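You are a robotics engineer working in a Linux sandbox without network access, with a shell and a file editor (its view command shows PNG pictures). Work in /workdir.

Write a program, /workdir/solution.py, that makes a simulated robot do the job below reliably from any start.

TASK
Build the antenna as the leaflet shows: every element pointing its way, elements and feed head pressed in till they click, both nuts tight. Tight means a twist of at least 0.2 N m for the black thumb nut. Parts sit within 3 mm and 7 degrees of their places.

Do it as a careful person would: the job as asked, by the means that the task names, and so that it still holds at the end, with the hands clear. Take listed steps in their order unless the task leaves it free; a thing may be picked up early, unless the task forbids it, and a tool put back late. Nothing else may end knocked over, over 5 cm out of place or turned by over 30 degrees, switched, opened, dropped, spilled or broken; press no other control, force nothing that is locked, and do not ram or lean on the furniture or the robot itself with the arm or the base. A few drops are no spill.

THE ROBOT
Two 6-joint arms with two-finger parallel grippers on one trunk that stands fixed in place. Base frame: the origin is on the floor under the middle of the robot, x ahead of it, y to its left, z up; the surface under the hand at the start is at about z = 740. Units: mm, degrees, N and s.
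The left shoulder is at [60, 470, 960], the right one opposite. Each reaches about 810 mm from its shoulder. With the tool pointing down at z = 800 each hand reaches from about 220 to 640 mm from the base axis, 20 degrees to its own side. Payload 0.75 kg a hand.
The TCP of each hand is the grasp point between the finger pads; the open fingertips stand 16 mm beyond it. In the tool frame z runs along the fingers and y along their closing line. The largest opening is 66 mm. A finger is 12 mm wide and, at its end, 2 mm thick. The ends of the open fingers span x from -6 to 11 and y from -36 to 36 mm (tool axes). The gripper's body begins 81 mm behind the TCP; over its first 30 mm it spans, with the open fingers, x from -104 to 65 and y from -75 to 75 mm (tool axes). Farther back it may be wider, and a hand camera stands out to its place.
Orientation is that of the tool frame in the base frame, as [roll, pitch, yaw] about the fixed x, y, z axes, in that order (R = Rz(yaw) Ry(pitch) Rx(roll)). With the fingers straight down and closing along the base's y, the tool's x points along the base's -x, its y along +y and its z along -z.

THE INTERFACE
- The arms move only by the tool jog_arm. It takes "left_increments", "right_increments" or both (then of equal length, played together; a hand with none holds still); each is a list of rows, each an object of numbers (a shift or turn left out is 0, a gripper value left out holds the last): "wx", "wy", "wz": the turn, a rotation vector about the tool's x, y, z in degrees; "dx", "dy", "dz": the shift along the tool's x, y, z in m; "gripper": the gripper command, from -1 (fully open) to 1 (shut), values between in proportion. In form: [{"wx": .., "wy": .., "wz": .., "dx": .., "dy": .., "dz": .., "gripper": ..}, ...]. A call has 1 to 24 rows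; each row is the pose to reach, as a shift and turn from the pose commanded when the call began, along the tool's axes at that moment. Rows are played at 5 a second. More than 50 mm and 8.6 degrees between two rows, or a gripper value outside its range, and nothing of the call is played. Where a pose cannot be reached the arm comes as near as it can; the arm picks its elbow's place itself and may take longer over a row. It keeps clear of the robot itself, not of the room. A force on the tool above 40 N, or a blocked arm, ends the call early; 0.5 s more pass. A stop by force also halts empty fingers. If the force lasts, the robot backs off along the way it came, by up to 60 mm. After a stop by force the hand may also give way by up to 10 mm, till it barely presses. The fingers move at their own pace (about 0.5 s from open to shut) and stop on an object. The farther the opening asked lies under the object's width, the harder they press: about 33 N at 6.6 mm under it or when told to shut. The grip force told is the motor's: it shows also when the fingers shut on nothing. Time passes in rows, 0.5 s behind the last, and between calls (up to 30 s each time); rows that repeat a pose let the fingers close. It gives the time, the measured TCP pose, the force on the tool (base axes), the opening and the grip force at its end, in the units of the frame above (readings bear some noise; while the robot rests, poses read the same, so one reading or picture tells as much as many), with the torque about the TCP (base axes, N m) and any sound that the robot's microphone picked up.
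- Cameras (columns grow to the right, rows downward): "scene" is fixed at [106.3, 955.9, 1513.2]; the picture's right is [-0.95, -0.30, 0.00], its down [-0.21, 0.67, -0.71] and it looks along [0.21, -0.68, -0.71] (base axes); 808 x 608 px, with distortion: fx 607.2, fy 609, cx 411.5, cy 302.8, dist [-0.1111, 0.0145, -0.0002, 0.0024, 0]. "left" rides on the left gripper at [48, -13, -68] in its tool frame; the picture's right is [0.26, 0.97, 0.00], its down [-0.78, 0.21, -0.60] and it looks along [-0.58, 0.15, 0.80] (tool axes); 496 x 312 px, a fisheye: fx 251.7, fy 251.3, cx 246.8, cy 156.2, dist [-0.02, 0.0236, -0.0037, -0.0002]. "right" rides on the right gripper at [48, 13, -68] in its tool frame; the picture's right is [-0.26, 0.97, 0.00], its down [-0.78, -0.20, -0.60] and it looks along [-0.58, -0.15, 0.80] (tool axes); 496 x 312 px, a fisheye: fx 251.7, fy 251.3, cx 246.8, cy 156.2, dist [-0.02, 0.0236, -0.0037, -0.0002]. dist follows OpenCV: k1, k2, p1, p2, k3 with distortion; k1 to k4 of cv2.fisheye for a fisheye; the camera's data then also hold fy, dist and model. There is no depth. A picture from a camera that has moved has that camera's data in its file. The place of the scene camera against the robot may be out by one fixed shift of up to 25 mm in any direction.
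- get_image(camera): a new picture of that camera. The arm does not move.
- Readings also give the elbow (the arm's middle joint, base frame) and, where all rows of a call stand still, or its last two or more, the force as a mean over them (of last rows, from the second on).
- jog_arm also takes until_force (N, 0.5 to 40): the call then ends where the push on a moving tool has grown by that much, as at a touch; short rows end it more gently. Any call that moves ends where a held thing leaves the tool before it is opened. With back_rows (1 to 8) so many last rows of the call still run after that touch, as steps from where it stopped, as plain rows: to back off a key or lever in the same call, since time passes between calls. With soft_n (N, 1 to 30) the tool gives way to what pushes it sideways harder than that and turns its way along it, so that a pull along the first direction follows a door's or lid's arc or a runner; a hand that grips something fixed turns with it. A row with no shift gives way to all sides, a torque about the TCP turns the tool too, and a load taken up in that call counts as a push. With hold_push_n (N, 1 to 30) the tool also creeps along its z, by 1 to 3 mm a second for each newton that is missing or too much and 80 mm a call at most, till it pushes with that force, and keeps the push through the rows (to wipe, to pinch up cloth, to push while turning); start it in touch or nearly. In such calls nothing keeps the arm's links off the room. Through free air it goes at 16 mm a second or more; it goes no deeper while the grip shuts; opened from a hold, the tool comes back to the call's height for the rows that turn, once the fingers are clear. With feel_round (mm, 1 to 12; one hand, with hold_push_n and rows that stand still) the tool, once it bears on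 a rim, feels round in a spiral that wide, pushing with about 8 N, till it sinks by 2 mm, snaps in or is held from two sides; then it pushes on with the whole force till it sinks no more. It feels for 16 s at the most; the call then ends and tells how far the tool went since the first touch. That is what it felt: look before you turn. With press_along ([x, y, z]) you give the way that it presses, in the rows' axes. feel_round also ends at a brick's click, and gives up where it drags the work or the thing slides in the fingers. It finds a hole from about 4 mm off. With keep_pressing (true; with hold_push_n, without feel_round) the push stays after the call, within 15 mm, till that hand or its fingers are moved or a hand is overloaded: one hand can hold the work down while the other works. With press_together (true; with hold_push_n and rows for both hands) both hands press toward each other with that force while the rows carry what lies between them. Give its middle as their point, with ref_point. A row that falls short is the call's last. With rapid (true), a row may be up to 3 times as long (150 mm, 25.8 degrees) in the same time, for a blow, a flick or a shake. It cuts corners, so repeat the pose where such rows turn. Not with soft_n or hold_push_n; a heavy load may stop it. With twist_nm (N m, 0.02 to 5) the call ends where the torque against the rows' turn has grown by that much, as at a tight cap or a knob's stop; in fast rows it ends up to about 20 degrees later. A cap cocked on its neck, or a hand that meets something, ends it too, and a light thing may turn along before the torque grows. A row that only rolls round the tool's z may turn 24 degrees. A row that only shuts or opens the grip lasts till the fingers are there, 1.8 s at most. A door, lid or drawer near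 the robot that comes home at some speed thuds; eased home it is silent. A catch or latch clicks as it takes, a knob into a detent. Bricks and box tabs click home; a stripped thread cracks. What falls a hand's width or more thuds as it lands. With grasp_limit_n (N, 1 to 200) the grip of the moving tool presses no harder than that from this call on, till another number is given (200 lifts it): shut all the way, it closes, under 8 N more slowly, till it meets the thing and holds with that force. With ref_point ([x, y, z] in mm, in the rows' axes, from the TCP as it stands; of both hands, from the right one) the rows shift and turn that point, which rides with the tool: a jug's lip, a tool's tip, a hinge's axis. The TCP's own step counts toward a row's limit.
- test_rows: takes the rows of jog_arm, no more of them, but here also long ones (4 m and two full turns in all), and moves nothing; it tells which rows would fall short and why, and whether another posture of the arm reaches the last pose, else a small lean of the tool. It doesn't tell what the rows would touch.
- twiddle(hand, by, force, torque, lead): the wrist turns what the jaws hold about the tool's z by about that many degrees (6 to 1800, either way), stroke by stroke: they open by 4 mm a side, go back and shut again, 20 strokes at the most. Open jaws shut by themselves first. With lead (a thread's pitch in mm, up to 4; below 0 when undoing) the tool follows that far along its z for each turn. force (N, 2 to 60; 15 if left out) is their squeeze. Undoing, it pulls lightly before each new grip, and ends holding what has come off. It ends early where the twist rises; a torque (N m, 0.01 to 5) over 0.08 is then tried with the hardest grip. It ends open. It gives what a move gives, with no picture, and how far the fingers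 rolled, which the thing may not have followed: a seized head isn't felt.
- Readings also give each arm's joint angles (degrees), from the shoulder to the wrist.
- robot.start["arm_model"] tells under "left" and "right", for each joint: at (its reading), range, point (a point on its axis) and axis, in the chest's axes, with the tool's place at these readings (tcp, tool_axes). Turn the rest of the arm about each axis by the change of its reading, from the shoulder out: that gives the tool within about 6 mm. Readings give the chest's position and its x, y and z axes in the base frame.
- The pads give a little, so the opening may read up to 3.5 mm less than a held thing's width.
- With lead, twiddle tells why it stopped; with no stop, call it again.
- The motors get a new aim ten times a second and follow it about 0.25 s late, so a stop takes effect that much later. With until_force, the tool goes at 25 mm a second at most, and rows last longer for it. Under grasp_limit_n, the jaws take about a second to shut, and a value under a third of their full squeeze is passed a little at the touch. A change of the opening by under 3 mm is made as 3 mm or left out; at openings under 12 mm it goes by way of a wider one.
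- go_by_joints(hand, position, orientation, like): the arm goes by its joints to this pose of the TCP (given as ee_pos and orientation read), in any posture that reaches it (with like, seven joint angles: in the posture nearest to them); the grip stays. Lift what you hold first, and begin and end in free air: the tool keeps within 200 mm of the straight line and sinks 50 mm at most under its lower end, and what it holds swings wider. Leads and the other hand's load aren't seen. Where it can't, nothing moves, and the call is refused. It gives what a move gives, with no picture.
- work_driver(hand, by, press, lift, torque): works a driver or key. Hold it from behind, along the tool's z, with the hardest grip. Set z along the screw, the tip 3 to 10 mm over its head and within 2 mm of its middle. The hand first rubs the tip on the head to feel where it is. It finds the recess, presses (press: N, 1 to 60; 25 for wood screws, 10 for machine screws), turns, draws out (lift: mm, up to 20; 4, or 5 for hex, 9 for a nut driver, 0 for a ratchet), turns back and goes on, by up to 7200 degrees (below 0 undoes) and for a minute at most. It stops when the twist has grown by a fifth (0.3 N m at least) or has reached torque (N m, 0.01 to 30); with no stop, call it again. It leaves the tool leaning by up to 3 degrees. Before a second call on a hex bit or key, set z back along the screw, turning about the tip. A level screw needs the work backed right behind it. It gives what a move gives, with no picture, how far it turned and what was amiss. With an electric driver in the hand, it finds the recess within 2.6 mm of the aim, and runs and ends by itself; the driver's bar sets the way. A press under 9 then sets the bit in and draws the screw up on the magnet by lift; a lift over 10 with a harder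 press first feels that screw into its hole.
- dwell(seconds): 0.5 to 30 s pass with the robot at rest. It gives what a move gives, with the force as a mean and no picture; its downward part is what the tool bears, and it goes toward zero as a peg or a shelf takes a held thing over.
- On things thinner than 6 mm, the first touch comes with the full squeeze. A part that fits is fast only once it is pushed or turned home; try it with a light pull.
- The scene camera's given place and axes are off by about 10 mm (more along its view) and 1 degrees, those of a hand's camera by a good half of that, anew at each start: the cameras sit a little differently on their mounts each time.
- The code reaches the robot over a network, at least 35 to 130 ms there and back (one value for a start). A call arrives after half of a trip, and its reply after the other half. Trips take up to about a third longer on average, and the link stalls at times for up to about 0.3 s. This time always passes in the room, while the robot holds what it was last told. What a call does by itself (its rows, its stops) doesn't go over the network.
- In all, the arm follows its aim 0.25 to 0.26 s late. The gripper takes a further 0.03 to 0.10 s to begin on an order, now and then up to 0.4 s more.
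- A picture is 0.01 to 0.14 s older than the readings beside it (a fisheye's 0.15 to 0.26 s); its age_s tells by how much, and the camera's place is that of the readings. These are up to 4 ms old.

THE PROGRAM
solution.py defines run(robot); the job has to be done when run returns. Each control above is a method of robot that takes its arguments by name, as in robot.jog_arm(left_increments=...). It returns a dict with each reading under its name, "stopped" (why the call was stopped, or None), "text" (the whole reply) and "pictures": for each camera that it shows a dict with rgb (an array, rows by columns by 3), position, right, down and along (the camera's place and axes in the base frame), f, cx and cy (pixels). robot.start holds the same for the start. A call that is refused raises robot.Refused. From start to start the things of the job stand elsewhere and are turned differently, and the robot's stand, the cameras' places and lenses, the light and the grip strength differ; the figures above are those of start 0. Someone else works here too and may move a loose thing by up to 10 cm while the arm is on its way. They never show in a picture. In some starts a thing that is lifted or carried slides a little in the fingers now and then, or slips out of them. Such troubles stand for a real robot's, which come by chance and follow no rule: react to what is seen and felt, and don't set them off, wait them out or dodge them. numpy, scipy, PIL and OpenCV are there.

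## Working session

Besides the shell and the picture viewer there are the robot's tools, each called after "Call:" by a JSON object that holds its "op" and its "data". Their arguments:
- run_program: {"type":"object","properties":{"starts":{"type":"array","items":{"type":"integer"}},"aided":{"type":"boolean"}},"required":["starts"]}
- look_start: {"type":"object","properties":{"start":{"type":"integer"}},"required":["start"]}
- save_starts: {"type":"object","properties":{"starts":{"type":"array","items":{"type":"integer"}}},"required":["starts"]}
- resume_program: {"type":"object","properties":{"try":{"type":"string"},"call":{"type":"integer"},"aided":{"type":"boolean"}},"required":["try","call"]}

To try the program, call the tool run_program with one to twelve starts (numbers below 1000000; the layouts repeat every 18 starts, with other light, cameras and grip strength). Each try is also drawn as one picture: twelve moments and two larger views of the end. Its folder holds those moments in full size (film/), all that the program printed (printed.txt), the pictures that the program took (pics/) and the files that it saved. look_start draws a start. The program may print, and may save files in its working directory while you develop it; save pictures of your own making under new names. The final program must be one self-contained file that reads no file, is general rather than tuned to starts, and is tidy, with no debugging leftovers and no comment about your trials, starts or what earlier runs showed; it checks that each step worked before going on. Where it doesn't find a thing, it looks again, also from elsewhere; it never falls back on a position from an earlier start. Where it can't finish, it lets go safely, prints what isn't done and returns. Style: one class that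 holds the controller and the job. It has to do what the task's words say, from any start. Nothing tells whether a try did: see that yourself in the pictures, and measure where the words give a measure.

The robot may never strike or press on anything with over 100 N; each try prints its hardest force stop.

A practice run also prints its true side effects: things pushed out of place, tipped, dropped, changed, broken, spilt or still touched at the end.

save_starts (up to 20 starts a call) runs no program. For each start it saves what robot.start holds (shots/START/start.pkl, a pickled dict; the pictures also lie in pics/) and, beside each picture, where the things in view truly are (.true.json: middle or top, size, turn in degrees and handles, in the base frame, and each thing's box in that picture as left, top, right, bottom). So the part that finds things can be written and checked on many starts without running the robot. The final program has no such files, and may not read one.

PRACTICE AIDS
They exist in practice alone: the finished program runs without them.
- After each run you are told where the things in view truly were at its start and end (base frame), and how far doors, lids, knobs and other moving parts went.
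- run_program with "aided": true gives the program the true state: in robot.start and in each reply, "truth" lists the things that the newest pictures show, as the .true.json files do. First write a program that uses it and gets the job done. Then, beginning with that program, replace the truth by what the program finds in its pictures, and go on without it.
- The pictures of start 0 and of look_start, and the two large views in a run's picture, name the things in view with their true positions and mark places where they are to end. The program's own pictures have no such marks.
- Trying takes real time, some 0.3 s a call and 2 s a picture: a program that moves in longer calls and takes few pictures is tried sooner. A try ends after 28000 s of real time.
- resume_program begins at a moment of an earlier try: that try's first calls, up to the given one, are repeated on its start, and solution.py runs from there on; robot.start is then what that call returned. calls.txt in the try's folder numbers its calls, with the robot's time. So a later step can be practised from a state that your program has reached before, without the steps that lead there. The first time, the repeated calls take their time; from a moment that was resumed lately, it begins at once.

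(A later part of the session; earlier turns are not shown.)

```bash
cd /workdir; cat src/f_*.py src/g_*.py
```

```text
# ---------------------------------------------------------------- pictures: finding things

BRIGHTNESS = {'metal': 1.15, 'white': 1.4, 'bright white': 2.1}


def make_view(picture):
    """gain makes the bench top's colour (1, 1, 1); mask holds the depth from which each pixel is hidden."""
    image = picture['rgb'].astype(np.float32)
    return Record(image=image, dist=np.array(picture['dist']), focal=np.array([picture['f'], picture['fy']]),
                  centre=np.array([picture['cx'], picture['cy']]), gain=1 / np.median(image[:70].reshape(-1, 3), 0),
                  mask=np.full(image.shape[:2], 1e9, np.float32))


def find_mount(view, width):
    """The camera's true seat in the grip frame, from a view of the open fingers posed at its nominal seat."""
    fingers, camera, tries = finger_outline(width), view.pose, []
    for depth in range(-18, 19, 6):
        point = camera[:3, 2] * depth
        swing = slide(view, fingers, move(*point), 60, step=3)[1]
        start = move(*apply(camera @ swing @ inv(camera), point))
        tries.append(fit([view], fingers, np.eye(4), [6, 6, 6, .3, .3, .3], start=start, reaches=(8, 5, 3, 2)))
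    best = max(tries, key=lambda result: result.score)
    return inv(best.pose) @ camera, best.score


def finger_mask(view, mount, width):
    """The depth at which each line of sight of a hand's camera meets that hand's fingers."""
    height, breadth = view.mask.shape
    pixels = np.stack(np.meshgrid(np.arange(0, breadth, 2), np.arange(0, height, 2)), -1).reshape(-1, 2) + .5
    fingers = make_shape([(finger_solid(side, width, depths), 'black') for side in (1, -1) for depths in ((0, 53), (53, 63, 80))],
                         spacing=50)
    depth = 1e3 * entry(fingers, mount[:3, 3], apply(mount, rays(view, pixels) * 1e3), .6)
    depth = cv2.erode(depth.reshape(height // 2, -1).astype(np.float32), np.ones((3, 3)))
    return cv2.resize(depth, (breadth, height), interpolation=cv2.INTER_NEAREST)


def painted(view, paint, colours):
    """Which of these colours of a view may be the given paint."""
    grey = (colours * view.gain * [.88, 1, 1.14]).astype(np.float32)
    hue, saturation, value = np.moveaxis(cv2.cvtColor(grey.reshape(-1, 1, 3), cv2.COLOR_RGB2HSV).reshape(grey.shape), -1, 0)
    if paint in BRIGHTNESS:
        return (saturation < .2) & (value > BRIGHTNESS[paint])
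    if paint == 'black':
        return value < .68
    window, least = dict(green=(35, .27), blue=(18, .42), purple=(25, .27), wood=(14, .17)).get(paint, (13, .3))
    return (abs(wrap(hue - HUES[paint])) < window) & (saturation > least) & (value > .45)


def blobs(view, paint, screens=()):
    """The lines of sight to the patches of a paint that lie beside the screens, and the angles (radians) that they span."""
    area = (painted(view, paint, view.image) & (view.mask > 1e3)).astype(np.uint8)
    rows, columns = np.nonzero(area)
    area[rows, columns] = in_sight(view, rays(view, np.c_[columns, rows]) * 900, screens)
    if paint not in HUES:
        area = cv2.morphologyEx(area, cv2.MORPH_OPEN, cv2.getStructuringElement(cv2.MORPH_ELLIPSE, (7, 7)))
    _, _, stats, middles = cv2.connectedComponentsWithStats(area)
    keep = stats[1:, 4] > 4
    return rays(view, middles[1:][keep]) @ view.pose[:3, :3].T, np.sqrt(stats[1:, 4][keep]) / view.focal[0]


def at_height(eye, courses, height):
    return eye + courses * (height - eye[..., 2:]) / np.minimum(courses[..., 2:], -1e-3)


def band_pose(views, height, wanted, screens=()):
    """The level pose of a boom that explains most patches of the bands' colours, and how many of its bands show."""
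    points, colours = [np.zeros((0, 3))], []
    for view, (index, colour) in itertools.product(views, enumerate(COLOURS)):
        found = at_height(view.pose[:3, 3], blobs(view, colour, screens)[0], height - 3)
        found = found[abs(found[:, 0] - 450) < 350]
        points.append(found)
        colours += [index] * len(found)
    points, colours = np.vstack(points)[:, :2], np.array(colours, int)
    few = np.unique(np.c_[(points / 8).round(), colours], axis=0, return_index=True)[1]
    first, second = (index.ravel() for index in np.meshgrid(few, few))
    course, best = points[first] - points[second], (0., np.eye(4))
    for a, b in itertools.combinations(range(len(BANDS)), 2):
        span = BANDS[a, 1] - BANDS[b, 1]
        pairs = (colours[first] == a // 2) & (colours[second] == b // 2) & (abs(norm(course, axis=1) - span) < 6)
        poses = (move(*points[first[pairs]].T, height) @ turn('z', np.degrees(np.arctan2(*(course[pairs] * [-1, 1]).T)))
                 @ move(*-BANDS[a]))
        poses = poses[wanted(poses)]
        if span > 80 and len(poses):
            bands = apply(poses, BANDS)[..., :2]
            scores = sum(np.exp(-(norm(bands[:, k, None] - points[colours == k // 2], axis=-1).min(1, initial=99) / 6) ** 2)
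                         for k in range(len(BANDS)))
            best = max(best, (scores.max(), poses[scores.argmax()]), key=lambda pair: pair[0])
    return best[::-1]


def plan_view(views, area, height, screens):
    """The directions of the edges in a map of the bench at one height, with cells of 2 mm."""
    cells = np.stack(np.meshgrid(np.arange(*area[0], 2.), np.arange(*area[1], 2.), height, indexing='ij'), -1)[:, :, 0]
    total, weights = 0, 1e-30
    for view in views:
        ahead = apply(inv(view.pose), cells.reshape(-1, 3))
        weight = in_sight(view, ahead, screens) * (100 * (view.pose[2, 3] - height) / (ahead ** 2).sum(1)) ** 6
        weight = weight.reshape(cells.shape[:2] + (1,))
        total = total + weight * view.gain * sample(view.image, project(view, ahead.reshape(cells.shape)))
        weights = weights + weight
    known = cv2.erode((weights > 1e-20).astype(np.uint8), np.ones((7, 7)))[..., None]
    return Record(cells=cells, slopes=np.gradient(cv2.GaussianBlur(total / weights, (0, 0), .8), axis=(0, 1)) * known)


def outline_poses(plan, shape, yaws, count):
    """The level poses at which the edges of a shape at its height zero suit a map best."""
    edges = shape.edges[(abs(shape.edges[:, [2, 5]]).max(1) < .1) & (shape.edges[:, 19] >= 0)]
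    points = np.vstack([np.linspace(edge[[0, 1, 2, 12, 13, 14]], edge[[3, 4, 5, 12, 13, 14]],
                                    2 + int(norm(edge[:3] - edge[3:6]) / 2)) for edge in edges])
    slopes = [slope @ -edges[0, 15:18] for slope in plan.slopes]
    slopes = (slopes / (np.hypot(*slopes) + .04)).astype(np.float32)
    size, scores = int(shape.radius / 2) + 2, []
    for yaw in yaws:
        cells = tuple((apply(turn('z', yaw), points[:, :3])[:, :2] / 2).round().astype(int).T + size)
        kernels = np.zeros((2, 2 * size + 1, 2 * size + 1), np.float32)
        for kernel, normals in zip(kernels, unit(apply(turn('z', yaw), points[:, 3:])[:, :2]).T):
            np.add.at(kernel, cells, normals / len(points))
        scores.append(sum(cv2.filter2D(slope, -1, kernel, borderType=cv2.BORDER_CONSTANT)
                          for slope, kernel in zip(slopes, kernels)))
    turns, scores, poses = np.argmax(scores, 0), np.max(scores, 0), []
    for _ in range(count):
        cell = np.unravel_index(scores.argmax(), scores.shape)
        poses.append(move(*plan.cells[cell]) @ turn('z', yaws[turns[cell]]))
        scores[norm(plan.cells - plan.cells[cell], axis=-1) < 20] = -1
    return poses


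def meeting_points(views, paint, screens, wanted):
    """Where lines of sight to patches of a paint meet; with a single view, where they reach the bench."""
    found = [(view.pose[:3, 3], course, span, index) for index, view in enumerate(views)
             for course, span in zip(*blobs(view, paint, screens))]
    if not found:
        return []
    eyes, courses, spans, owners = map(np.array, zip(*found))
    heights = TABLE + np.r_[9, 6:62:3]
    points = np.stack([at_height(eyes, courses, height) for height in heights], 1)
    size = spans[:, None] * norm(points - eyes[:, None], axis=-1)
    ray, level = np.nonzero((size > 13) & (size < 42) & wanted(points))
    points, used = points[ray, level], np.unique(ray)
    if not len(used):
        return []
    agree = np.exp(-(norm(np.cross(points[:, None] - eyes[used], courses[used]), axis=-1) / 5) ** 2)
    result = []
    while len(result) < 12:
        support = sum(agree[:, owners[used] == owner].max(1) for owner in set(owners[used]))
        best = (support * np.where(level == 0, 1, .85)).argmax()
        if support[best] < min(1.4, .9 * len(views)):
            break
        result.append(points[best])
        taken = agree[best] > .1
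        agree[:, taken] = 0
        agree[np.isin(ray, used[taken])] = 0
    return result


def nearest_views(views, point, screens, count):
    seeing = [view for view in views if in_sight(view, apply(inv(view.pose), [point]), screens)[0]]
    return sorted(seeing, key=lambda view: norm(view.pose[:3, 3] - point))[:count]


def paint_share(views, points, paint, screens):
    """For each point, the share of the views seeing it that show the paint there."""
    hits, seen = .1, .25
    for view in views:
        ahead = apply(inv(view.pose), points.reshape(-1, 3))
        visible = in_sight(view, ahead, screens)
        hits = hits + (visible & painted(view, paint, sample(view.image, project(view, ahead))))
        seen = seen + visible
    return (hits / seen).reshape(points.shape[:-1])


def rod_poses(views, thing, hub, screens):
    """Poses of an element with its hub at a point: for the likeliest ways of its rod, each way that its peg may point."""
    end = thing.shape.corners[:, 0].max()
    poses = (move(*hub) @ turn('z', np.arange(0, 360, 2.))[:, None] @ turn('y', np.arange(-12, 33, 3.))).reshape(-1, 4, 4)
    poses = poses[apply(poses, [end, 0, 0])[:, 2] > TABLE - 2]
    rod = paint_share(views, apply(poses, np.linspace([18, 0, 0], [end - 17, 0, 0], 4)), 'metal', screens)
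    scores, best = rod.mean(1) + paint_share(views, apply(poses, [end - 6, 0, 0]), thing.paint, screens), []
    least = scores.max() - .4
    while len(best) < 4 and scores.max() > least:
        best.append(scores.argmax())
        scores[angle_between(poses[:, :3, 0], poses[best[-1], :3, 0]) < 15] = -1
    return (poses[best, None] @ turn('x', np.arange(0, 360, 45.))).reshape(-1, 4, 4)


def slipped_poses(view, thing, pinch, screens, count=6):
    """The poses, of those into which a part can slide or swing in a pinch, that suit the paints in a view best."""
    angle, x, z = (axis.ravel() for axis in np.meshgrid(range(-90, 91, 5), range(-21, 22, 3), range(-9, 10, 3)))
    poses = pinch @ turn('y', angle) @ move(x, 0, z) @ inv(pinch) @ thing.pose
    scores = -abs(angle) / 400 - np.hypot(x, z) / 150 - 9 * (distance(thing.shape, apply(inv(poses), pinch[:3, 3])) > 2)
    for points, paint in thing.shape.patches:
        scores += paint_share([view], apply(poses, points), paint, screens).mean(1) * (.5 if paint == 'metal' else 1)
    best = []
    for _ in range(count):
        best.append(scores.argmax())
        scores[(abs(angle - angle[best[-1]]) < 8) & (np.hypot(x - x[best[-1]], z - z[best[-1]]) < 5)] = -9
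    return poses[best]


def merit(result):
    """Counts the edges that a fit explains against those that it leaves unexplained."""
    return (result.good - .45).sum()


def best_fit(views, shape, guesses, spread, screens, reach=4):
    """The best fit from any of the guesses that keeps above the bench."""
    screens = screens_before(views, apply(guesses, shape.cloud).reshape(-1, 3), screens)
    tries = [fit(views, shape, guess, spread, screens, (reach, reach / 2)) for guess in guesses if headroom(shape, guess) > -9]
    tries = [fit(views, shape, result.pose, spread, screens, (3, 2, 1.5)) for result in sorted(tries, key=merit)[-4:]]
    return max((result for result in tries if result.count > 8 and headroom(shape, result.pose) > -6), key=merit,
               default=Record(pose=guesses[0], score=0., count=0))


def find_part(views, thing, point, screens):
    """The best fit of a small part around a point."""
    views = nearest_views(views, point, screens, 4)
    if views and thing.kind == 'element':
        guesses = rod_poses(views, thing, point, screens)
    else:
        square_sided = thing.kind == 'feed head'
        upright = turn('z', np.arange(0, 90 if square_sided else 1, 18.))
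        lying = turn('z', np.arange(0, 360 if square_sided else 180, 20.)) @ turn('x', 90)
        guesses = move(*point) @ np.concatenate([upright, lying] + [upright @ turn('x', 180)] * square_sided)
    return best_fit(views, thing.shape, guesses, [5, 5, 5, 8, 8, 8], screens)


# ---------------------------------------------------------------- planning: room, grasps and routes from hand to hand

SHUT = 0.
STANDOFF, HOVER = 40., 4.5
HOPELESS = 70.                              # the cost from which a way is not worth trying
GAPE = 9.                                   # by how much the fingers open beyond what they are to take


@functools.lru_cache(maxsize=None)
def hand_shape(side, width):
    """Fingers, rail, motor, camera and wrist; all but the fingers with some room to spare."""
    body = [box((-33, 25), (-78, 78), (-133, -84)), box((-111, -30), (-25, 25), (-163, -94)),
            box((33, 65), (-17 - 13 * side, 17 - 13 * side), (-111, -75)), box((-45, 45), (-36, 36), (-260, -125))]
    fingers = [finger_solid(k, width, (0, 53, 63, 80)) for k in (1, -1)]
    return make_shape([(corners, 'black') for corners in fingers + body], spacing=6.)


def clearance(shape, pose, points, limit=16.):
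    """How far a shape at a pose keeps from the points, up to a limit."""
    local = (points - pose[:3, 3]) @ pose[:3, :3]
    local = local[((local > shape.bounds[:, 0].min(0) - limit) & (local < shape.bounds[:, 1].max(0) + limit)).all(1)]
    for planes, (low, high) in zip(shape.planes, shape.bounds):
        near = local[((local > low - limit) & (local < high + limit)).all(1)]
        limit = min(limit, (near @ planes[:, :3].T + planes[:, 3]).max(1).min(initial=limit))
        limit = max(limit, -4.)
        if limit < 0:
            break
    return limit


def headroom(shape, poses):
    """How far a shape keeps above the bench top."""
    return (poses[..., 2, :3] @ shape.corners.T).min(-1) + poses[..., 2, 3] - TABLE


def crowding(room, least, enough):
    """The cost of having so little room."""
    return np.where(room < least, np.inf, 6 * np.clip((enough - room) / (enough - least), 0, 1) ** 2)


def body_room(side, poses, width):
    """How far a hand at these poses keeps from the zones round its base and shoulder that the robot will not enter."""
    finger = np.array([(0, 2, 0), (-10, 9, -21), (8, 9, -21), (-15, 17, -42), (13, 17, -42), (-28, 26, -66), (22, 28, -66)])
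    finger = finger + [0, width / 2, 0]
    points = np.vstack([finger, finger * [1, -1, 1], box((-30, 22), (-70, 70), (-90, -130)),
                        box((-108, -70, 62), (0,), (-90,)), (-108, 0, -160)])
    room, near = np.full(poses.shape[:-2], 99.), (poses[..., 0, 3] < 380) & (poses[..., 2, 3] < 1000)
    x, y, z = np.moveaxis(apply(poses[near], points), -1, 0)
    room[near] = np.minimum(np.maximum(x - 176, z - 835), np.maximum(np.hypot(x - 60, y - 470 * side) - 104, z - 916)).min(-1)
    return room


def strain(side, poses, width=OPEN):
    """The cost of having the fingertips at these poses, for the nearness of the joints' limits and of the robot itself."""
    return crowding(leeway(solve_joints(side, poses @ inv(TIP))), 2, 18) + crowding(body_room(side, poses, width), 4, 26)


def lean(poses):
    return angle_between(poses[..., :3, 2], (0, 0, -1))


def pinches(frames, width, pitches, depths, cost, firm=False, passing=False):
    """Grasps that close along the y of one of the frames. depths: how far the tips pass its origin, and what that costs.
    A firm grasp will do to mount the part, a passing one to hold it between two others."""
    rows = [(pose @ turn('y', pitch) @ turn('z', flip) @ move(z=depth), width, cost + extra + min(abs(pitch), 60) / 30,
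             firm and abs(pitch) <= 45, passing and pitch % 30 == 0 and not extra)
            for pose, pitch, flip, (depth, extra) in itertools.product(frames, pitches, (0, 180), depths.items())]
    return np.array(rows, [('pose', float, (4, 4)), ('width', float), ('cost', float), ('firm', bool), ('passing', bool)])


def make_grasps(kind, shape):
    all_round, slanted = range(-180, 180, 15), range(-45, 46, 15)
    if kind == 'element':
        end = shape.corners[:, 0].max()
        sets = [pinches([DOWN], 18, all_round, {3: 0, 0: 1, -2: 3}, 0, firm=True),
                pinches([move(z=-6) @ turn('x', 90) @ DOWN], 28, all_round, {3: 0}, 5)]
        for along, pitch in itertools.product((21, 31, 42, 54, 70, 90, 115, end - 6), slanted):
            if along < end - 4:
                corner, frames = 4.9 * abs(np.sin(np.radians(pitch))), move(along) @ turn('x', np.arange(0, 360, 15)) @ DOWN
                depths = {(past - corner) / np.cos(np.radians(pitch)): cost for past, cost in ((8, 0), (5, .3), (3.8, 1), (2.7, 2.5))}
                sets.append(pinches(frames, 8, [pitch], depths, 1 + abs(along - 42) / 20, passing=along <= 70))
    elif kind == 'feed head':
        sides = turn('z', np.array([0, 90])) @ DOWN
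        sets = [pinches(sides, 22, all_round, {4: 0, 0: 1, -3: 2}, 0, firm=True, passing=True),
                pinches(move(z=-20) @ sides, 8, all_round, {3: 0}, 2, passing=True)]
    elif kind == 'upper boom':
        sets = [pinches([move(0, -174 - off, -10) @ turn('y', roll) @ turn('z', 90) @ DOWN], 20, slanted, {6: 0, 3: 1},
                        abs(off) / 10, firm=roll == 0 and abs(off) <= 30, passing=abs(off) <= 30)
                for off in (0, -15, 15, -30, 30, -50, 50, -80, 80, -120, 120, -160, 160) for roll in (0, 90, 180, 270)]
    else:
        sides = turn('z', np.arange(0, 180, 15)) @ DOWN
        ends = [sides] + [turn('x', 180) @ sides] * (kind == 'spacer')
        width = 2 * shape.corners[:, 0].max()
        sets = [pinches(np.concatenate(ends), width, slanted, {4: 0, 1: 1, -2: 3}, 0, firm=True, passing=True),
                pinches(sides, width, (-120, -105, -90, -75, -60, 60, 75, 90, 105, 120, 150, 180, -150), {4: 0, 1: 1}, 1)]
    return np.concatenate(sets)


def stances(thing, grasps):
    """For each grasp, the ways in which the open hand may stand: square to the part, or askew, so that the pads turn it."""
    yaws = {'element': (0, -20, 20, -40, 40, -60, 60), 'feed head': (0, -20, 20)}.get(thing.kind, (0,))
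    yaw, pitch = np.array([(yaw, 0) for yaw in yaws] + [(0, 10)] * (thing.kind == 'upper boom')).T
    ways, square = np.repeat(grasps[:, None], len(yaw), 1), thing.pose @ grasps['pose'][:, None]
    ways['pose'] = inv(thing.pose) @ placed(turn('y', pitch) @ turn('z', yaw) @ square, square[..., :3, 3])
    ways['width'] = np.minimum(ways['width'] + abs(yaw) * (ways['width'] < 10) / 3 + (abs(yaw) + pitch) / 4, OPEN - GAPE)
    ways['cost'] += 7 * (abs(yaw) + pitch > 0) + abs(yaw) / 8
    return ways


def attitudes(kind, shape):
    """The turns of a part that leave it the same, that leave it looking nearly the same, and in which it lies at rest."""
    quarters, spins, plain = np.arange(0, 360, 90), turn('z', np.arange(0, 360, 15)), np.eye(4)[None]
    if kind == 'element':
        rolls = turn('x', quarters)
        return plain, rolls, turn('y', np.degrees(4.3 / shape.corners[:, 0].max())) @ rolls[1:]
    if kind == 'upper boom':
        rolls = move(z=-10) @ turn('y', quarters) @ move(z=10)
        return plain, rolls, rolls
    if kind == 'feed head':
        faces = np.concatenate([turn('x', quarters), turn('y', quarters[1::2])])
        return turn('z', quarters), faces, faces[1:]
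    same = np.concatenate([spins] + [spins @ turn('x', 180)] * (kind == 'spacer'))
    return same, plain, np.concatenate([same[::len(spins)], turn('x', 90) @ spins[::2]])


def cheapest(costs, extra, patience=400):
    """The least sum of a cost and of extra(its index), which is worked out only where it matters; and that index."""
    best = np.inf, None
    for index in np.argsort(costs)[:patience]:
        if not costs[index] < best[0] - .3:
            break
        best = min(best, (costs[index] + extra(index), index), key=lambda pair: pair[0])
    return best


def cheapest_chain(nodes, edges, check_node, check_edge, bound, patience=1500):
    """The cheapest way through layers of nodes with matrices of edges between them. The checks give further costs."""
    checked, best = set(), (bound, None)
    for _ in range(patience):
        totals, back = nodes[0], []
        for edge, node in zip(edges, nodes[1:]):
            sums = totals[:, None] + edge
            back.append(sums.argmin(0))
            totals = sums[back[-1], np.arange(len(node))] + node
        chain = [totals.argmin()]
        total = totals[chain[0]]
        if not total < best[0] - 1:
            break
        for pointers in back[::-1]:
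            chain.insert(0, pointers[chain[0]])
        for item in [*enumerate(chain), *zip(itertools.count(), chain, chain[1:])]:
            if item not in checked and total < best[0]:
                checked.add(item)
                costs, check = (nodes, check_node) if len(item) == 2 else (edges, check_edge)
                extra = check(*item)
                costs[item[0]][item[1:]] += extra
                total += extra
        if total < best[0]:
            best = total, chain
    return best


def meeting_poses(left, right):
    """Poses of a part at which two hands with these grasps might meet in front of the robot, and their costs."""
    x, y, z, yaw, pitch, roll = (axis.ravel() for axis in np.meshgrid(
        (350, 410), (0, 70), TABLE + np.array([150, 190]), (0, -30, 30), (0, 30), (0, -25, 25)))
    down = unit(left[:3, 2] + right[:3, 2])
    across = frame((left[:3, 3] + right[:3, 3]) / 2, down, np.cross(left[:3, 2], right[:3, 2]))
    poses = move(x, y, z) @ turn('z', yaw) @ turn('y', -pitch) @ turn('x', roll) @ turn('x', 180) @ inv(across)
    return poses, (x - 350) / 200 + (z - TABLE - 150) / 40 + (abs(yaw) + pitch + abs(roll)) / 100


def passing_costs(held, wanted):
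    """A first estimate of the costs of passing a part from each of some grasps to each of others."""
    angle = angle_between(held[:, None, :3, 2], wanted[:, :3, 2])
    apart = norm(held[:, None, :3, 3] - wanted[:, :3, 3], axis=-1)
    crossed = abs(held[:, :3, 1] @ wanted[:, :3, 1].T) < .3
    return np.where((angle > 65) & (angle < 150) & ((apart > 14) | crossed), abs(angle - 100) / 30, np.inf)
```

```bash
cd /workdir; cat src/h_*.py; cat src/j_*.py
```

```text
class Antenna:
    """The controller and the job. A step that goes wrong raises RuntimeError, and the job takes it up again."""

    def __init__(self, robot):
        self.robot = robot
        self.arms = [Record(name=name, side=side, errors=USUAL_ERRORS, sightings=[], lead=np.zeros(6), masks={},
                            gain=None, load=None, parked=False) for name, side in (('left', 1), ('right', -1))]
        self.things, self.tried, self.dice = [], None, np.random.default_rng(0)
        self.add('shoulders', shoulders(), 'black', np.eye(4))
        self.boom = self.add('lower boom', lower_boom(), 'many')
        for colour in COLOURS:
            self.add_parts('element', colour, element(colour), 2)
        self.add_parts('spacer', 'brass', collar(10, 20, 'brass'))
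        self.add_parts('spacer', 'white', collar(10, 20, 'white'))
        self.add_parts('upper boom', 'many', upper_boom())
        self.add_parts('nut', 'black', collar(NUT_WIDTH / 2, NUT_HEIGHT, 'black'), 2)
        self.add_parts('feed head', 'white', feed_head())
        self.steps = self.leaflet_steps()
        self.read(robot.start)
        for arm in self.arms:
            picture = robot.start['pictures'][arm.name]
            arm.mount = inv(arm.tool @ TIP) @ frame(picture['position'], picture['along'], picture['right'])

    def add(self, kind, shape, paint, pose=None, loose=False, **more):
        self.things.append(Record(number=len(self.things), kind=kind, shape=shape, paint=paint, pose=pose, loose=loose, **more))
        return self.things[-1]

    def add_parts(self, kind, paint, shape, count=1):
        same, alike, resting = attitudes(kind, shape)
        for _ in range(count):
            self.add(kind, shape, paint, loose=True, same=same, alike=alike, resting=resting, grasps=make_grasps(kind, shape),
                     last_seen=None)

    def other(self, arm):
        return self.arms[arm is self.arms[0]]

    def holder(self, thing):
        return next((arm for arm in self.arms if arm.load is thing), None)

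    # ------------------------------------------------------------ moving

    def read(self, reply):
        self.reply = reply
        for arm in self.arms:
            arm.tool = move(*reply[arm.name + '_ee_pos'])
            arm.tool[:3, :3] = Rotation.from_euler('xyz', reply[arm.name + '_orientation'], degrees=True).as_matrix()
            arm.opening = reply[arm.name + '_gripper_width']
            self.take_readings(arm, solve_joints(arm.side, arm.tool))
        return reply

    @staticmethod
    def take_readings(arm, readings):
        arm.readings = readings
        arm.joints = readings + joint_errors(arm.side, readings, arm.errors)
        arm.pose = links(arm.side, arm.joints)[-1] @ TIP
        if arm.load:
            arm.load.pose = arm.pose @ inv(arm.grasp['pose'])

    def jog(self, arm, steps, opening=None, **options):
        """Plays steps (mm and degrees) from the commanded pose of the tool."""
        rows = [dict(zip(('dx', 'dy', 'dz', 'wx', 'wy', 'wz'), (step * [.001, .001, .001, 1, 1, 1]).tolist()))
                for step in np.asarray(steps, float)]
        if opening is not None:
            rows = [dict(row, gripper=float(np.clip(1 - 2 * opening / OPEN, -1, 1))) for row in rows]
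        try:
            return self.read(self.robot.jog_arm(**{arm.name + '_increments': rows}, **options))
        except self.robot.Refused as refusal:
            raise RuntimeError(f'a move of the {arm.name} arm was refused: {refusal}') from refusal

    def follow(self, arm, path, opening=None, extra=0., **until):
        """Leads the joints through true angles, one set a row, aiming each ahead by as much as friction holds it back.
        until: what is to end the move early. Tells whether that came about."""
        reached, lead, aims = arm.readings, np.clip(arm.lead, -FRICTION, FRICTION), [arm.readings + arm.lead]
        for target in path - joint_errors(arm.side, path, arm.errors):
            moving = abs(target - reached) > .02
            lead, reached = np.where(moving, np.sign(target - reached) * FRICTION, lead), np.where(moving, target, reached)
            aims.append(reached + lead * (1 + extra))
        poses = links(arm.side, aims - SAG)[-1]
        far, turned = gap(poses[:-1], poses[1:])
        counts = np.maximum(far / 44, turned / 7.8).astype(int) + 1
        aims = np.vstack([aims[0], *[np.linspace(a, b, n + 1)[1:] for a, b, n in zip(aims, aims[1:], counts)], aims[-1]])
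        poses = links(arm.side, aims - SAG)[-1]
        for first in range(0, len(poses) - 1, 24):
            stopped = self.jog(arm, to_step(inv(poses[first]) @ poses[first + 1:first + 25]), opening, **until)['stopped']
            far, turned = gap(arm.tool, poses[first:first + 25][-1])
            if stopped or far > 40 or turned > 9:
                arm.lead = np.zeros(6)
                if stopped and until:
                    return True
                raise RuntimeError(f'the {arm.name} arm was stopped: {stopped or "it fell short"}')
        arm.lead = lead
        return False

    def line(self, arm, goal, opening=None, pace=12.):
        """Moves the fingertips straight to a pose, easing in."""
        far, turned = gap(arm.pose, goal)
        shares = np.linspace(0, 1, int(max(far / pace, turned / 4) + 2.5))[1:]
        path = solve_joints(arm.side, between(arm.pose, goal, np.sin(shares * np.pi / 2)) @ inv(TIP))
        if leeway(path).min() < -4:
            raise RuntimeError(f'the {arm.name} arm cannot reach that far')
        self.follow(arm, path, opening)

    def settle(self, arm, goal, tolerances, point=(0, 0, 0)):
        """Nudges the joints until a point that rides with the hand is where it is when the hand is at the goal.
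        tolerances: along and about the room's axes. Joints that need not turn back for it do most of the work.
        Where the hand meets something, it gives up and takes back the nudges that went into pressing."""
        stuck, owed, best, idle = np.zeros(6), np.zeros(6), np.inf, 0
        for _ in range(14):
            poses = links(arm.side, arm.joints + np.r_[np.zeros((1, 6)), np.eye(6) / 10])[-1] @ TIP
            errors = np.c_[apply(poses, point) - apply(goal, point), to_step(poses @ inv(goal))[:, 3:]] / tolerances
            if abs(errors[0]).max() < 1:
                return True
            idle = idle + 1 if abs(norm(errors[0]) - best) < .15 * best else 0
            best = best if idle else norm(errors[0])
            if idle > 2:
                break
            slopes, effort = (errors[1:] - errors[0]).T * 10, np.full(6, .5)
            for _ in range(2):
                change = -np.linalg.solve(slopes.T @ slopes + np.diag(effort), slopes.T @ errors[0])
                effort = np.where(change * arm.lead < 0, 40 * FRICTION, .5)
            change = np.where(abs(change) * norm(slopes, axis=0) > .25, .85 * change, 0)
            before, extra = arm.joints, np.where(change * arm.lead < 0, -CAUTION, .3 * (stuck * change > 0))
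            self.follow(arm, (arm.joints + change)[None], extra=extra)
            stuck = np.where((arm.joints - before) * change < .25 * change ** 2, change, 0)
            owed = np.where((stuck != 0) | (change == 0), owed + stuck + extra * arm.lead, 0)
        arm.lead = arm.lead + owed
        self.follow(arm, arm.joints[None])
        return False

    def sweep(self, arm, stations, opening=None, pace=32.):
        """Moves by the joints through stations of true angles."""
        path = joint_path(arm.side, [arm.joints, *stations], pace)
        self.follow(arm, np.vstack([path[1:-1], path[-1] + (path[-2] - path[-1]) * np.array([[.45], [.15], [0]])]), opening)


    def surroundings(self, arm, *apart, hands=True):
        """Points on all that an arm has to keep clear of."""
        other = self.other(arm)
        bodies = [(thing.shape, thing.pose) for thing in self.things
                  if thing.pose is not None and thing is not arm.load and thing not in apart]
        bodies += [(hand_shape(other.side, round(other.opening)), other.pose)] * hands
        return np.vstack([apply(pose, shape.cloud) for shape, pose in bodies])

    @staticmethod
    def room(arm, pose, points, opening=None):
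        """How far a hand at a pose, and what it holds, keep from the points and from the bench."""
        bodies = [(hand_shape(arm.side, round(opening or arm.opening)), pose)]
        if arm.load:
            bodies.append((arm.load.shape, pose @ inv(arm.grasp['pose'])))
        return min(min(clearance(shape, place, points), headroom(shape, place)) for shape, place in bodies)

    def travel(self, arm, goal, opening=None):
        """Moves by the joints to a pose, round whatever is in the way."""
        def joints_at(pose):
            return np.clip(solve_joints(arm.side, pose @ inv(TIP)), LOWEST + 1, HIGHEST - 1)

        def trouble(index):
            poses = links(arm.side, joint_path(arm.side, [arm.joints, *ways[index]], 14))[-1] @ TIP
            steps = np.arange(len(poses))
            needed = np.minimum(15, np.minimum(ends[0] - 2 + 3 * steps, ends[1] - 2 + 3 * steps[::-1]))
            margin = body_room(arm.side, poses, widest)
            cost = 2 * max(0, min(22, margin[0], margin[-1]) - margin.min())
            for step in np.argsort(poses[:, 2, 3]):
                cost += max(0, needed[step] - self.room(arm, poses[step], points, widest)) ** 2 / 4
                if cost > 60:
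                    return np.inf
            return cost

        points, widest, end = self.surroundings(arm), max(arm.opening, opening or 0), joints_at(goal)
        ends = [self.room(arm, pose, points, widest) for pose in (arm.pose, goal)]
        ways = [[end]]
        for heights in itertools.product((0, 40, 100, 170), repeat=2):
            lifted = [joints_at(move(z=height) @ pose) for height, pose in zip(heights, (arm.pose, goal))]
            for x, z in ((0, 0), (380, 950), (420, 1030)):
                middle = links(arm.side, (lifted[0] + lifted[1]) / 2)[-1] @ TIP
                ways.append(lifted[:1] + [joints_at(placed(middle, (x, middle[1, 3], z)))] * (x > 0) + lifted[1:] + [end])
        lengths = np.array([norm(np.diff([arm.joints, *way], axis=0), axis=1).sum() / 25 for way in ways])
        index = cheapest(lengths, trouble)[1]
        if index is None:
            raise RuntimeError(f'the {arm.name} arm finds no free way')
        arm.parked = False
        self.sweep(arm, ways[index], opening)

    def park(self, arm):
        if not arm.parked:
            self.travel(arm, move(280, 540 * arm.side, 1000) @ DOWN)
            arm.parked = True

    def set_fingers(self, arm, opening):
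        self.jog(arm, np.zeros((3, 6)), opening)

    # ------------------------------------------------------------ choosing how to hold a part

    def nearby(self, arm, thing, places):
        """The points of the surroundings that a hand can come near when it is at work on a part at some places."""
        points, places = self.surroundings(arm, thing, hands=False), places.reshape(-1, 4, 4)[:, :3, 3]
        reach = thing.shape.radius * 2 + 260
        return points[((points > places.min(0) - reach) & (points < places.max(0) + reach)).all(1)]

    @staticmethod
    def posture_costs(arm, widths, poses):
        """What speaks against having the hand, opened for these widths, at these poses; the things around aside."""
        costs = lean(poses) / 20
        for width in np.unique(widths):
            some, opening = np.broadcast_to(widths == width, costs.shape), round(width + GAPE)
            costs[some] += crowding(headroom(hand_shape(arm.side, opening), poses[some]), .5, 3)
            for back, up, weight in ((0, 0, 1), (STANDOFF, 0, .3), (0, STANDOFF, .3)):
                some = some & np.isfinite(costs)
                costs[some] += weight * strain(arm.side, move(z=up) @ poses[some] @ move(z=-back), opening)
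        return costs

    @staticmethod
    def access(arm, thing, grasp, pose, points):
        """The cost of the tightness of the open hand's way to a grasp of a part at a pose."""
        if clearance(hand_shape(arm.side, round(grasp['width'] + 5)), grasp['pose'], thing.shape.cloud, 2) < .8:
            return np.inf
        hand, room = hand_shape(arm.side, round(grasp['width'] + GAPE)), 7.
        for back in (0, 10, 24, STANDOFF):
            room = clearance(hand, pose @ grasp['pose'] @ move(z=-back), points, room) if room > 1 else room
        return float(crowding(room, 1, 7))

    def taking(self, arm, thing, grasps):
        """The costs of picking a part up by each grasp, and a closer check of one: added cost and the open hand's stance."""
        points, ways = self.nearby(arm, thing, thing.pose), stances(thing, grasps)
        costs = ways['cost'] + self.posture_costs(arm, ways['width'], thing.pose @ ways['pose'])

        @functools.lru_cache(None)
        def check(index):
            cost, way = cheapest(costs[index], lambda k: self.access(arm, thing, ways[index, k], thing.pose, points))
            return cost - costs[index].min(), ways[index, way]
        return costs.min(1), check

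    def reach_cost(self, thing):
        """The cost of the easiest way to pick a part up."""
        takes = [self.taking(arm, thing, thing.grasps) for arm in self.arms]
        return min(cheapest(costs, lambda index: check(index)[0])[0] for costs, check in takes)

    def setting(self, arm, thing, grasps, goals, usable):
        """The costs of setting a part at one of the goals by each grasp, and a closer check of one: added cost and goal."""
        points, costs = self.nearby(arm, thing, goals), np.full((len(grasps), len(goals)), np.inf)
        costs[usable] = self.posture_costs(arm, grasps['width'][usable, None], goals @ grasps['pose'][usable, None])

        @functools.lru_cache(None)
        def check(index):
            cost, goal = cheapest(costs[index], lambda k: self.access(arm, thing, grasps[index], goals[k], points), 30)
            return cost - costs[index].min(), goal
        return costs.min(1), check

    def meeting(self, giver, thing, held, wanted, points):
        """The cost of passing a part from one grasp to another, and the part's best pose for that."""
        holds = [(giver, held), (self.other(giver), wanted)]
        hands = [hand_shape(arm.side, round(grasp['width'] + GAPE)) for arm, grasp in holds]
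        giving = apply(held['pose'], hands[0].cloud)
        room = min(clearance(hands[1], wanted['pose'] @ move(z=-back), giving, 10) for back in (0, 20))
        cost = crowding(room, 3, 10) + self.access(holds[1][0], thing, wanted, np.eye(4), giving[:0])
        if cost == np.inf:
            return cost, None
        poses, costs = meeting_poses(*[grasp['pose'] for _, grasp in holds[::giver.side]])
        for arm, grasp in holds:
            costs += strain(arm.side, poses @ grasp['pose']) + strain(arm.side, poses @ grasp['pose'] @ move(z=-STANDOFF)) / 2

        def trouble(index):
            bodies = [(thing.shape, poses[index])] + [(hand, poses[index] @ grasp['pose']) for hand, (_, grasp) in zip(hands, holds)]
            return crowding(min(min(clearance(*body, points, 22), headroom(*body)) for body in bodies), 18, 22)
        extra, index = cheapest(costs, trouble, 40)
        return cost + extra, None if index is None else poses[index]

    def route(self, thing, goals, mounting=True):
        """The cheapest way of a part to one of the goals: its cost, its holds (arm, grasp) in turn,
        the open hand's stance for the first of them, and that goal."""
        holder, best = self.holder(thing), Record(cost=HOPELESS, holds=None)
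        grasps = np.append(thing.grasps, holder.grasp) if holder else thing.grasps
        last = np.arange(len(grasps)) == len(grasps) - 1
        takes = {arm.name: (np.where(last & (arm is holder), 0, np.inf), lambda index: (0., None)) if holder
                 else self.taking(arm, thing, grasps) for arm in self.arms}
        usable = grasps['firm'] if mounting else np.isfinite(np.minimum(takes['left'][0], takes['right'][0]))
        sets = {arm.name: self.setting(arm, thing, grasps, goals, usable) for arm in self.arms}
        points = self.surroundings(self.arms[0], thing, hands=False)
        points = points[points[:, 2] > TABLE + 30]
        for hops, first in itertools.product(range(4 if mounting else 1), self.arms):
            arms = ([first, self.other(first)] * 2)[:hops + 1]
            costs = [takes[first.name][0]] + [np.where(last & bool(holder), np.inf, grasps['cost'] + 7)] * hops
            costs[-1] = costs[-1] + sets[arms[-1].name][0]
            costs[1:-1] = [np.where(grasps['passing'], cost, np.inf) for cost in costs[1:-1]]
            layers = [np.argsort(cost)[:min(500, np.isfinite(cost).sum())] for cost in costs]
            if not min(map(len, layers)):
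                continue
            edges = [passing_costs(grasps['pose'][a], grasps['pose'][b]) for a, b in zip(layers, layers[1:])]

            def check_node(layer, node):
                index = layers[layer][node]
                return ((takes[first.name][1](index)[0] if layer == 0 else 0)
                        + (sets[arms[-1].name][1](index)[0] if layer == hops else 0))

            def check_edge(layer, a, b):
                return self.meeting(arms[layer], thing, grasps[layers[layer][a]], grasps[layers[layer + 1][b]], points)[0]

            cost, chain = cheapest_chain([cost[layer] for cost, layer in zip(costs, layers)], edges, check_node, check_edge, best.cost)
            if chain:
                best = Record(cost=cost, holds=[(arm, grasps[layer[node]].copy()) for arm, layer, node in zip(arms, layers, chain)],
                              stance=takes[first.name][1](layers[0][chain[0]])[1],
                              goal=goals[sets[arms[-1].name][1](layers[-1][chain[-1]])[1]])
        return best
```

```bash
cd /workdir; cat src/i_*.py
```

```text
    # ------------------------------------------------------------ looking

    def screens(self, *apart):
        """The known things, as what may hide others."""
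        return [(thing.shape, thing.pose, .5) for thing in self.things if thing.pose is not None and thing not in apart]

    def pose_view(self, view):
        """Gives a view its camera's place and its finger mask, by the present calibration."""
        arm = self.arms[view.side < 0]
        view.pose = grip_pose(arm.side, view.readings, arm.errors) @ to_pose(arm.errors[9:]) @ arm.mount
        if arm.gain is not None:
            if view.opening not in arm.masks:
                arm.masks[view.opening] = finger_mask(view, arm.mount, view.opening)
            view.gain, view.mask = arm.gain, arm.masks[view.opening]
        return view

    def look(self, arm):
        self.read(self.robot.dwell(seconds=.5))
        view = make_view(self.robot.get_image(camera=arm.name)['pictures'][arm.name])
        view.side, view.readings, view.opening = arm.side, arm.readings, round(arm.opening)
        return self.pose_view(view)

    def vantage(self, arm, target, reach, like, *apart):
        """A pose of the hand, turned much as like is, from which its camera sees a point at that reach; and its cost."""
        yaw, pitch, roll, stretch = (axis.ravel() for axis in np.meshgrid(
            (0, -20, 20, -45, 45, -90, 90, -135, 135, 180), (0, -15, 15, -30, 30), (0, -15, 15, -30, 30), (1, 1.25, 1.6)))
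        aims = apply(arm.mount, np.outer(reach * stretch, unit(np.array([0, -.3, 1]))))
        poses = move(*target) @ turn('y', pitch) @ turn('x', roll) @ turn('z', yaw) @ placed(like, 0) @ move(*-aims.T)
        costs = abs(yaw) / 40 + np.hypot(pitch, roll) / 15 + 8 * (stretch - 1) + strain(arm.side, poses)
        points = self.surroundings(arm, hands=False)
        screens = [(shape, inv(pose)) for shape, pose, _ in self.screens(arm.load, *apart)]

        def trouble(index):
            eye = apply(poses[index], arm.mount[:3, 3])
            hidden = any(entry(shape, apply(local, eye), apply(local, [target]))[0] < .93 for shape, local in screens)
            return crowding(self.room(arm, poses[index], points), 14, 16) + 3 * hidden
        cost, index = cheapest(costs, trouble, 150)
        return cost, None if index is None else poses[index]

    def look_at(self, arms, target, reach, like, *apart):
        """A view of a point by whichever of the arms has the best one, in a list that is empty if none has any."""
        options = [(*self.vantage(arm, target, reach, like, *apart), arm) for arm in arms]
        _, pose, arm = min(options, key=lambda option: option[0] + 3 * (option[2].load is not None) + option[2].parked)
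        if pose is None:
            return []
        self.park(self.other(arm))
        self.travel(arm, pose, None if arm.load else OPEN)
        return [self.look(arm)]

    def sight_boom(self, view):
        """Finds the lower boom in a view and takes that into the calibration."""
        arm, boom = self.arms[view.side < 0], self.boom
        reach = 40 if not arm.sightings else 24 if len(arm.sightings) < 4 else 12
        swing = slide(self.pose_view(view), boom.shape, boom.pose, reach)[1]
        result = fit([view], boom.shape, view.pose @ swing @ inv(view.pose) @ boom.pose, [10, 10, 10, 3, 3, 3],
                     reaches=(7, 5, 3, 2, 1.5))
        if result.score > .45 and result.count > 110:
            root = np.linalg.cholesky(result.knowledge + 1e-6 * np.eye(6)).T
            arm.sightings.append((view.readings, inv(view.pose) @ result.pose, root))
            boom.pose = calibrate(self.arms, boom.pose)

    def seat_camera(self, arm, views):
        """Finds how a camera sits on its hand, from what stays the same in its views: the open fingers."""
        still = Record(**vars(views[0]))
        still.image, still.gain = (np.median([getattr(view, name) for view in views], 0).astype(np.float32)
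                                   for name in ('image', 'gain'))
        still.pose = arm.mount
        mount, score = find_mount(still, arm.opening)
        if score > .6:
            arm.mount, arm.gain, arm.masks = mount, still.gain, {}
        return score > .6

    def find_lower_boom(self):
        """Looks along the bench from above until the colour bands of the lower boom show."""
        left, views = self.arms[0], []
        for x, y, yaw in ((380, 200, 0), (380, 330, 0), (360, 80, 0), (420, 460, 0), (480, 260, 20), (300, 260, -20)):
            self.travel(left, move(x, y, TABLE + 250) @ turn('z', yaw) @ DOWN, OPEN)
            views.append(self.look(left))
            pose, bands = max((band_pose([view], BOOM_TOP, lambda poses: (poses[:, 1, 1] > .95) & (poses[:, 0, 3] > 370))
                               for view in views), key=lambda found: found[1])
            if len(views) > 1 and bands > 6:
                self.boom.pose = pose
                return views
        raise RuntimeError('the lower boom is not to be seen')

    def calibrate_arms(self):
        """Shows the lower boom to each hand's camera from several sides, and learns how arms and cameras are off."""
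        self.park(self.arms[1])
        views = self.find_lower_boom()
        slants = ((0, 0, 0, 250), (0, 15, 25, 200), (70, 0, -15, 210), (165, 25, 0, 240), (-65, -10, 0, 210), (-15, -30, 0, 200),
                  (0, -10, -30, 200))
        for arm, places in zip(self.arms, ((150, 230, 200, 150, 70, 110, 60), (250, 270, 240, 260, 290, 230, 280))):
            for attempt in range(3):
                for place, (yaw, pitch, roll, reach) in zip(places, slants):
                    like = turn('y', pitch) @ turn('x', roll * arm.side * -1) @ turn('z', yaw * arm.side + 20 * attempt) @ DOWN
                    views += self.look_at([arm], apply(self.boom.pose, (0, -place, 0)), reach + 25, like)
                own = [view for view in views if view.side == arm.side]
                arm.sightings = []
                if self.seat_camera(arm, own):
                    for view in own:
                        self.sight_boom(view)
                if len(arm.sightings) >= 5:
                    break
            else:
                raise RuntimeError(f'the {arm.name} camera does not make out the lower boom')
        return views

    def stations(self, yaw=0.):
        """Views that cover the bench, one after the other."""
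        for row, y in enumerate(np.linspace(BENCH[1][1] - 90, BENCH[1][0] + 90, 7)):
            for x in (-150, 90)[::1 if row % 2 else -1]:
                target = apply(self.boom.pose, (x, y, FLOOR))
                yield from self.look_at(self.arms, target, 320, turn('z', yaw) @ DOWN)

    def find_fixtures(self, views):
        """Finds the leaflet, the racks, the trays and the like, to keep clear of them."""
        self.add('stand', stand(), 'white', self.boom.pose)
        self.add('base plate', base_plate(), 'black', self.boom.pose)
        screens, area = self.screens(), BENCH + self.boom.pose[:2, 3:]
        board = leaflet()
        plan = plan_view(views, [(area[0, 1] - 160, area[0, 1] + 40), area[1]], TABLE, screens)
        guess = outline_poses(plan, board, np.arange(-15, 15, .5), 1)[0]
        near = nearest_views(views, apply(guess, (20, 0, 30)), [], 6)
        self.add('leaflet', board, 'many', fit(near, board, guess, [8, 8, .1, .1, 10, 2], screens, (8, 5, 3, 2)).pose)
        self.detect(views, [True])
        screens = self.screens()
        plans = {height: plan_view(views, area, TABLE + height, screens) for height in (8, 20)}
        for kind, (shape, paint, height, count) in fixtures().items():
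            guesses = outline_poses(plans[8 if height < 10 else 20], shape, np.arange(-45, 45, 2.), count + 3)
            results = [fit(nearest_views(views, guess[:3, 3], screens, 5), shape, placed(guess, (*guess[:2, 3], TABLE + height)),
                           [4, 4, 1, .3, .3, 3], screens) for guess in guesses]
            for result in sorted(results, key=merit)[-count:]:
                if result.score > .3:
                    self.add(kind, shape, paint, result.pose)

    def vacant(self, points, others=None):
        """Which points lie over the bench, before the leaflet and outside some things (all known ones unless told)."""
        flat = points.reshape(-1, 3)
        local = apply(inv(self.boom.pose), flat)[:, :2]
        free = ((local > np.array(BENCH)[:, 0]) & (local < np.array(BENCH)[:, 1])).all(1)
        for thing in self.things:
            if thing.kind == 'leaflet':
                local = apply(inv(thing.pose), flat)
                free &= (local[:, 0] < 0) | (abs(local[:, 1]) > 220)
            elif thing.pose is not None and free.any() and (others is None or thing in others):
                free[free] = distance(thing.shape, apply(inv(thing.pose), flat[free])) > 3
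        return free.reshape(points.shape[:-1])

    def candidates(self, views, thing):
        """Fits of a part at all the places in the views where it might be."""
        def masks(*paints):
            return [(other.shape, other.pose, 1.5) for other in self.things
                    if other.pose is not None and (other.paint in paints or other.kind == 'element')]
        screens = self.screens()
        if thing.kind == 'upper boom':
            pose = band_pose(views, TABLE + 25, lambda poses: self.vacant(apply(poses, thing.shape.middle + [0, 0, 8])),
                             masks('many'))[0]
            near = nearest_views(views, apply(pose, thing.shape.middle), [], 6)
            return [best_fit(near, thing.shape, pose @ thing.alike, [6, 6, 6, 3, 8, 3], screens, 6)]
        points = meeting_points(views, thing.paint, masks('many', thing.paint), self.vacant)
        if thing.paint == 'white':
            points += meeting_points(views, 'bright white', masks('many'), self.vacant)
            points += [apply(other.pose, (0, 0, 11)) for other in self.things if other.kind == 'holder']
        return [find_part(views, thing, point, screens) for index, point in enumerate(points)
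                if all(norm(point - earlier) > 4 for earlier in points[:index])]

    def missing(self):
        return [thing for thing in self.things if thing.pose is None]

    def detect(self, views, sizes=(True, False)):
        """Looks in the views for the parts whose places are not known. The large one and the best fits are dealt out first."""
        for large in sizes:
            sorts = {(thing.kind, thing.paint): thing for thing in self.missing() if (thing.kind == 'upper boom') == large}
            finds = [(result, sort) for sort, thing in sorts.items() for result in self.candidates(views, thing)]
            for result, sort in sorted(finds, key=lambda find: -find[0].score * find[0].count / (find[0].count + 10)):
                thing = next((thing for thing in self.missing() if (thing.kind, thing.paint) == sort), None)
                if thing and result.score > .42 and result.count > 20 and self.vacant(result.pose[:3, 3]):
                    near = nearest_views(views, apply(result.pose, thing.shape.middle), [], 5)
                    screens = screens_before(near, apply(result.pose, thing.shape.cloud), self.screens())
                    thing.pose = self.resting_fit(near, thing, result.pose, screens).pose

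    def bedded(self, thing, pose):
        """A part's pose, set down onto what the part lies on if that is near."""
        points = apply(pose, thing.shape.cloud)
        drop = points[:, 2].min() - TABLE
        if thing.kind == 'upper boom' and drop > 4:     # its rest hardly shows under it
            drop -= 8
        for other in self.things:
            if other.kind in ('tray', 'rest', 'rack', 'holder', 'base plate'):
                top = headroom(other.shape, other.pose) + TABLE + np.ptp(other.shape.corners[:, 2])
                over = distance(other.shape, apply(inv(other.pose), points * [1, 1, 0] + [0, 0, top - 2])) < -1
                drop = (points[over, 2] - top).min(initial=drop)
        return move(z=-drop) @ pose if abs(drop) < 6 else pose

    def resting_fit(self, views, thing, rough, screens):
        """Refines a pose of a part that lies on something: flat on a face, unless the views clearly say otherwise."""
        size, middle = np.ptp(thing.shape.corners, axis=0), apply(rough, thing.shape.middle)
        along = rough[:3, size.argmax()] * (size.max() > 50)
        faces = np.vstack([rough[:3, :3].T, -rough[:3, :3].T])
        swing = np.cross(faces[faces[:, 2].argmax()], unit([0, 0, 1] - along * along[2]))
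        flat = placed(to_pose(np.r_[0, 0, 0, unit(swing) * np.degrees(np.arcsin(norm(swing)))]), middle) @ move(*-middle) @ rough
        about = frame(middle, (0, 0, 1), along + [1e-3, 0, 0])
        flat, free = (fit(views, thing.shape, self.bedded(thing, pose), [4, 4, 1, *tilts, 6], screens, (4, 2, 1.5), pose, about)
                      for pose, tilts in ((flat, (.3, 3 if along.any() else .3)), (rough, (4, 4))))
        return free if merit(free) > merit(flat) + 2 + .05 * flat.count else flat

    def survey(self):
        views, more = self.calibrate_arms(), list(self.stations())
        for view in more:
            self.sight_boom(view)
        views = [self.pose_view(view) for view in views + more]
        self.read(self.reply)
        if all(thing.kind != 'leaflet' for thing in self.things):
            self.find_fixtures(views)
        self.detect(views)
        for yaw in (70, -70):
            if self.missing():
                views += self.stations(yaw)
                self.detect(views)

    @staticmethod
    def lose(thing):
        if thing.pose is not None:
            thing.last_seen, thing.pose = apply(thing.pose, thing.shape.middle), None

    def search(self, thing, views=()):
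        """Looks for a part: in the views at hand, round the place where it was, and then all over the bench."""
        def more_views():
            for yaw, pitch, roll in ((0, 0, 0), (20, -20, 20), (-60, 10, -20)) if thing.last_seen is not None else ():
                like = turn('y', pitch) @ turn('x', roll) @ turn('z', yaw) @ DOWN
                yield self.look_at(self.arms, np.r_[thing.last_seen[:2], TABLE], 300, like)
            for yaw in (0, 70, -70):
                yield list(self.stations(yaw))
                for other in self.things:
                    if other.loose and other.paint == thing.paint and not self.holder(other):
                        self.lose(other)
        views = list(views)
        for fresh in more_views():
            views += fresh
            if len(views) > 1:
                self.detect(views)
            if thing.pose is not None:
                return
        raise RuntimeError(f'the {thing.paint} {thing.kind} is not to be found')

    def confirm(self, thing, views):
        """Refines the pose of a part on the bench. Tells whether it lies as was thought; if not, it is sought."""
        before = thing.pose
        screens = screens_before(views, apply(before, thing.shape.cloud), self.screens(thing))
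        rough = best_fit(views, thing.shape, before @ thing.alike, [3, 3, 3, 5, 5, 5], screens, 6).pose
        result = self.resting_fit(views, thing, rough, screens)
        latest = fit(views[-1:], thing.shape, result.pose, [.5] * 6, screens, (1.5,))
        if result.score < .38 or (latest.count > 15 and latest.score < .25):
            self.lose(thing)
            self.search(thing, views[-1:])
            return False
        thing.pose = result.pose
        far, turned = gap(before, thing.pose)
        return far < 5 and turned < 12

    def fit_load(self, arm, view):
        """The best fit, in a view by either camera, of the part in a hand. It may have slid or swung between the pads."""
        thing, own = arm.load, view.side == arm.side
        screens = self.screens(thing) + [(hand_shape(arm.side, round(arm.opening)), arm.pose, .5)] * (not own)
        shape, spread = thing.shape, [2, .5, 1.2, 1, 3, 1] if own else [2, 1.2, 1.2, 5, 4, .25]
        if own and thing.kind == 'element':     # seen from within its plane, the bare rod misleads as to its slope
            shape, spread[4] = Record(**{**vars(shape), 'edges': shape.edges[shape.edges[:, 19] != 2]}), .7

        def best_of(poses):
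            near = screens_before([view], apply(poses, shape.cloud[::9]).reshape(-1, 3), screens)
            return max((fit([view], shape, guess, spread, near, (8, 5, 3, 2, 1.5), about=arm.pose)
                        for pose in poses for guess in pose @ thing.alike[:1 if own else None]), key=merit)
        kept = best_of(thing.pose[None])
        if kept.score > .5:
            return kept
        slipped = best_of(slipped_poses(view, thing, arm.pose @ move(z=-4), screens))
        return slipped if merit(slipped) > merit(kept) + 2 + .05 * kept.count else kept

    def measure_load(self, arm, view):
        """Finds how a part sits in a hand. Tells whether it sits as was thought."""
        thing, before, result = arm.load, arm.load.pose, self.fit_load(arm, view)
        if result.score < .35:
            self.examine(arm)
            return False
        thing.pose, arm.grasp['pose'] = result.pose, inv(result.pose) @ arm.pose
        far, turned = gap(before, result.pose)
        return far < 6 and turned < 12

    def examine(self, arm):
        """Shows a held part from its side to the other hand's camera. If that does not help, it is laid down to be sought."""
        thing, other = arm.load, self.other(arm)
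        self.park(other)
        pose = move(360, 50 * arm.side, TABLE + 215) @ turn('x', -30 * arm.side) @ DOWN
        self.travel(arm, pose)
        self.check_load(arm)
        aim = apply(other.mount, (0, -50, 170))
        self.travel(other, placed(turn('x', 50 * arm.side) @ DOWN, pose[:3, 3]) @ move(*-aim), OPEN)
        result = self.fit_load(arm, self.look(other))
        self.park(other)
        if result.score > .35:
            thing.pose, arm.grasp['pose'] = result.pose, inv(result.pose) @ arm.pose
        else:
            self.empty_hands()
            self.lose(thing)
            raise RuntimeError(f'the {thing.paint} {thing.kind} did not show in the {arm.name} hand')

    def site(self, view, step):
        """Where a step's place on the antenna appears to lie in a view."""
        base, goal = step.base, step.base.pose @ step.place
        result = fit([view], base.shape, base.pose, [2, 2, 1, .5, .5, .6], self.screens(base), (6, 4, 2, 1.5), about=goal)
        return result.pose @ step.place if result.score > .35 else goal
```

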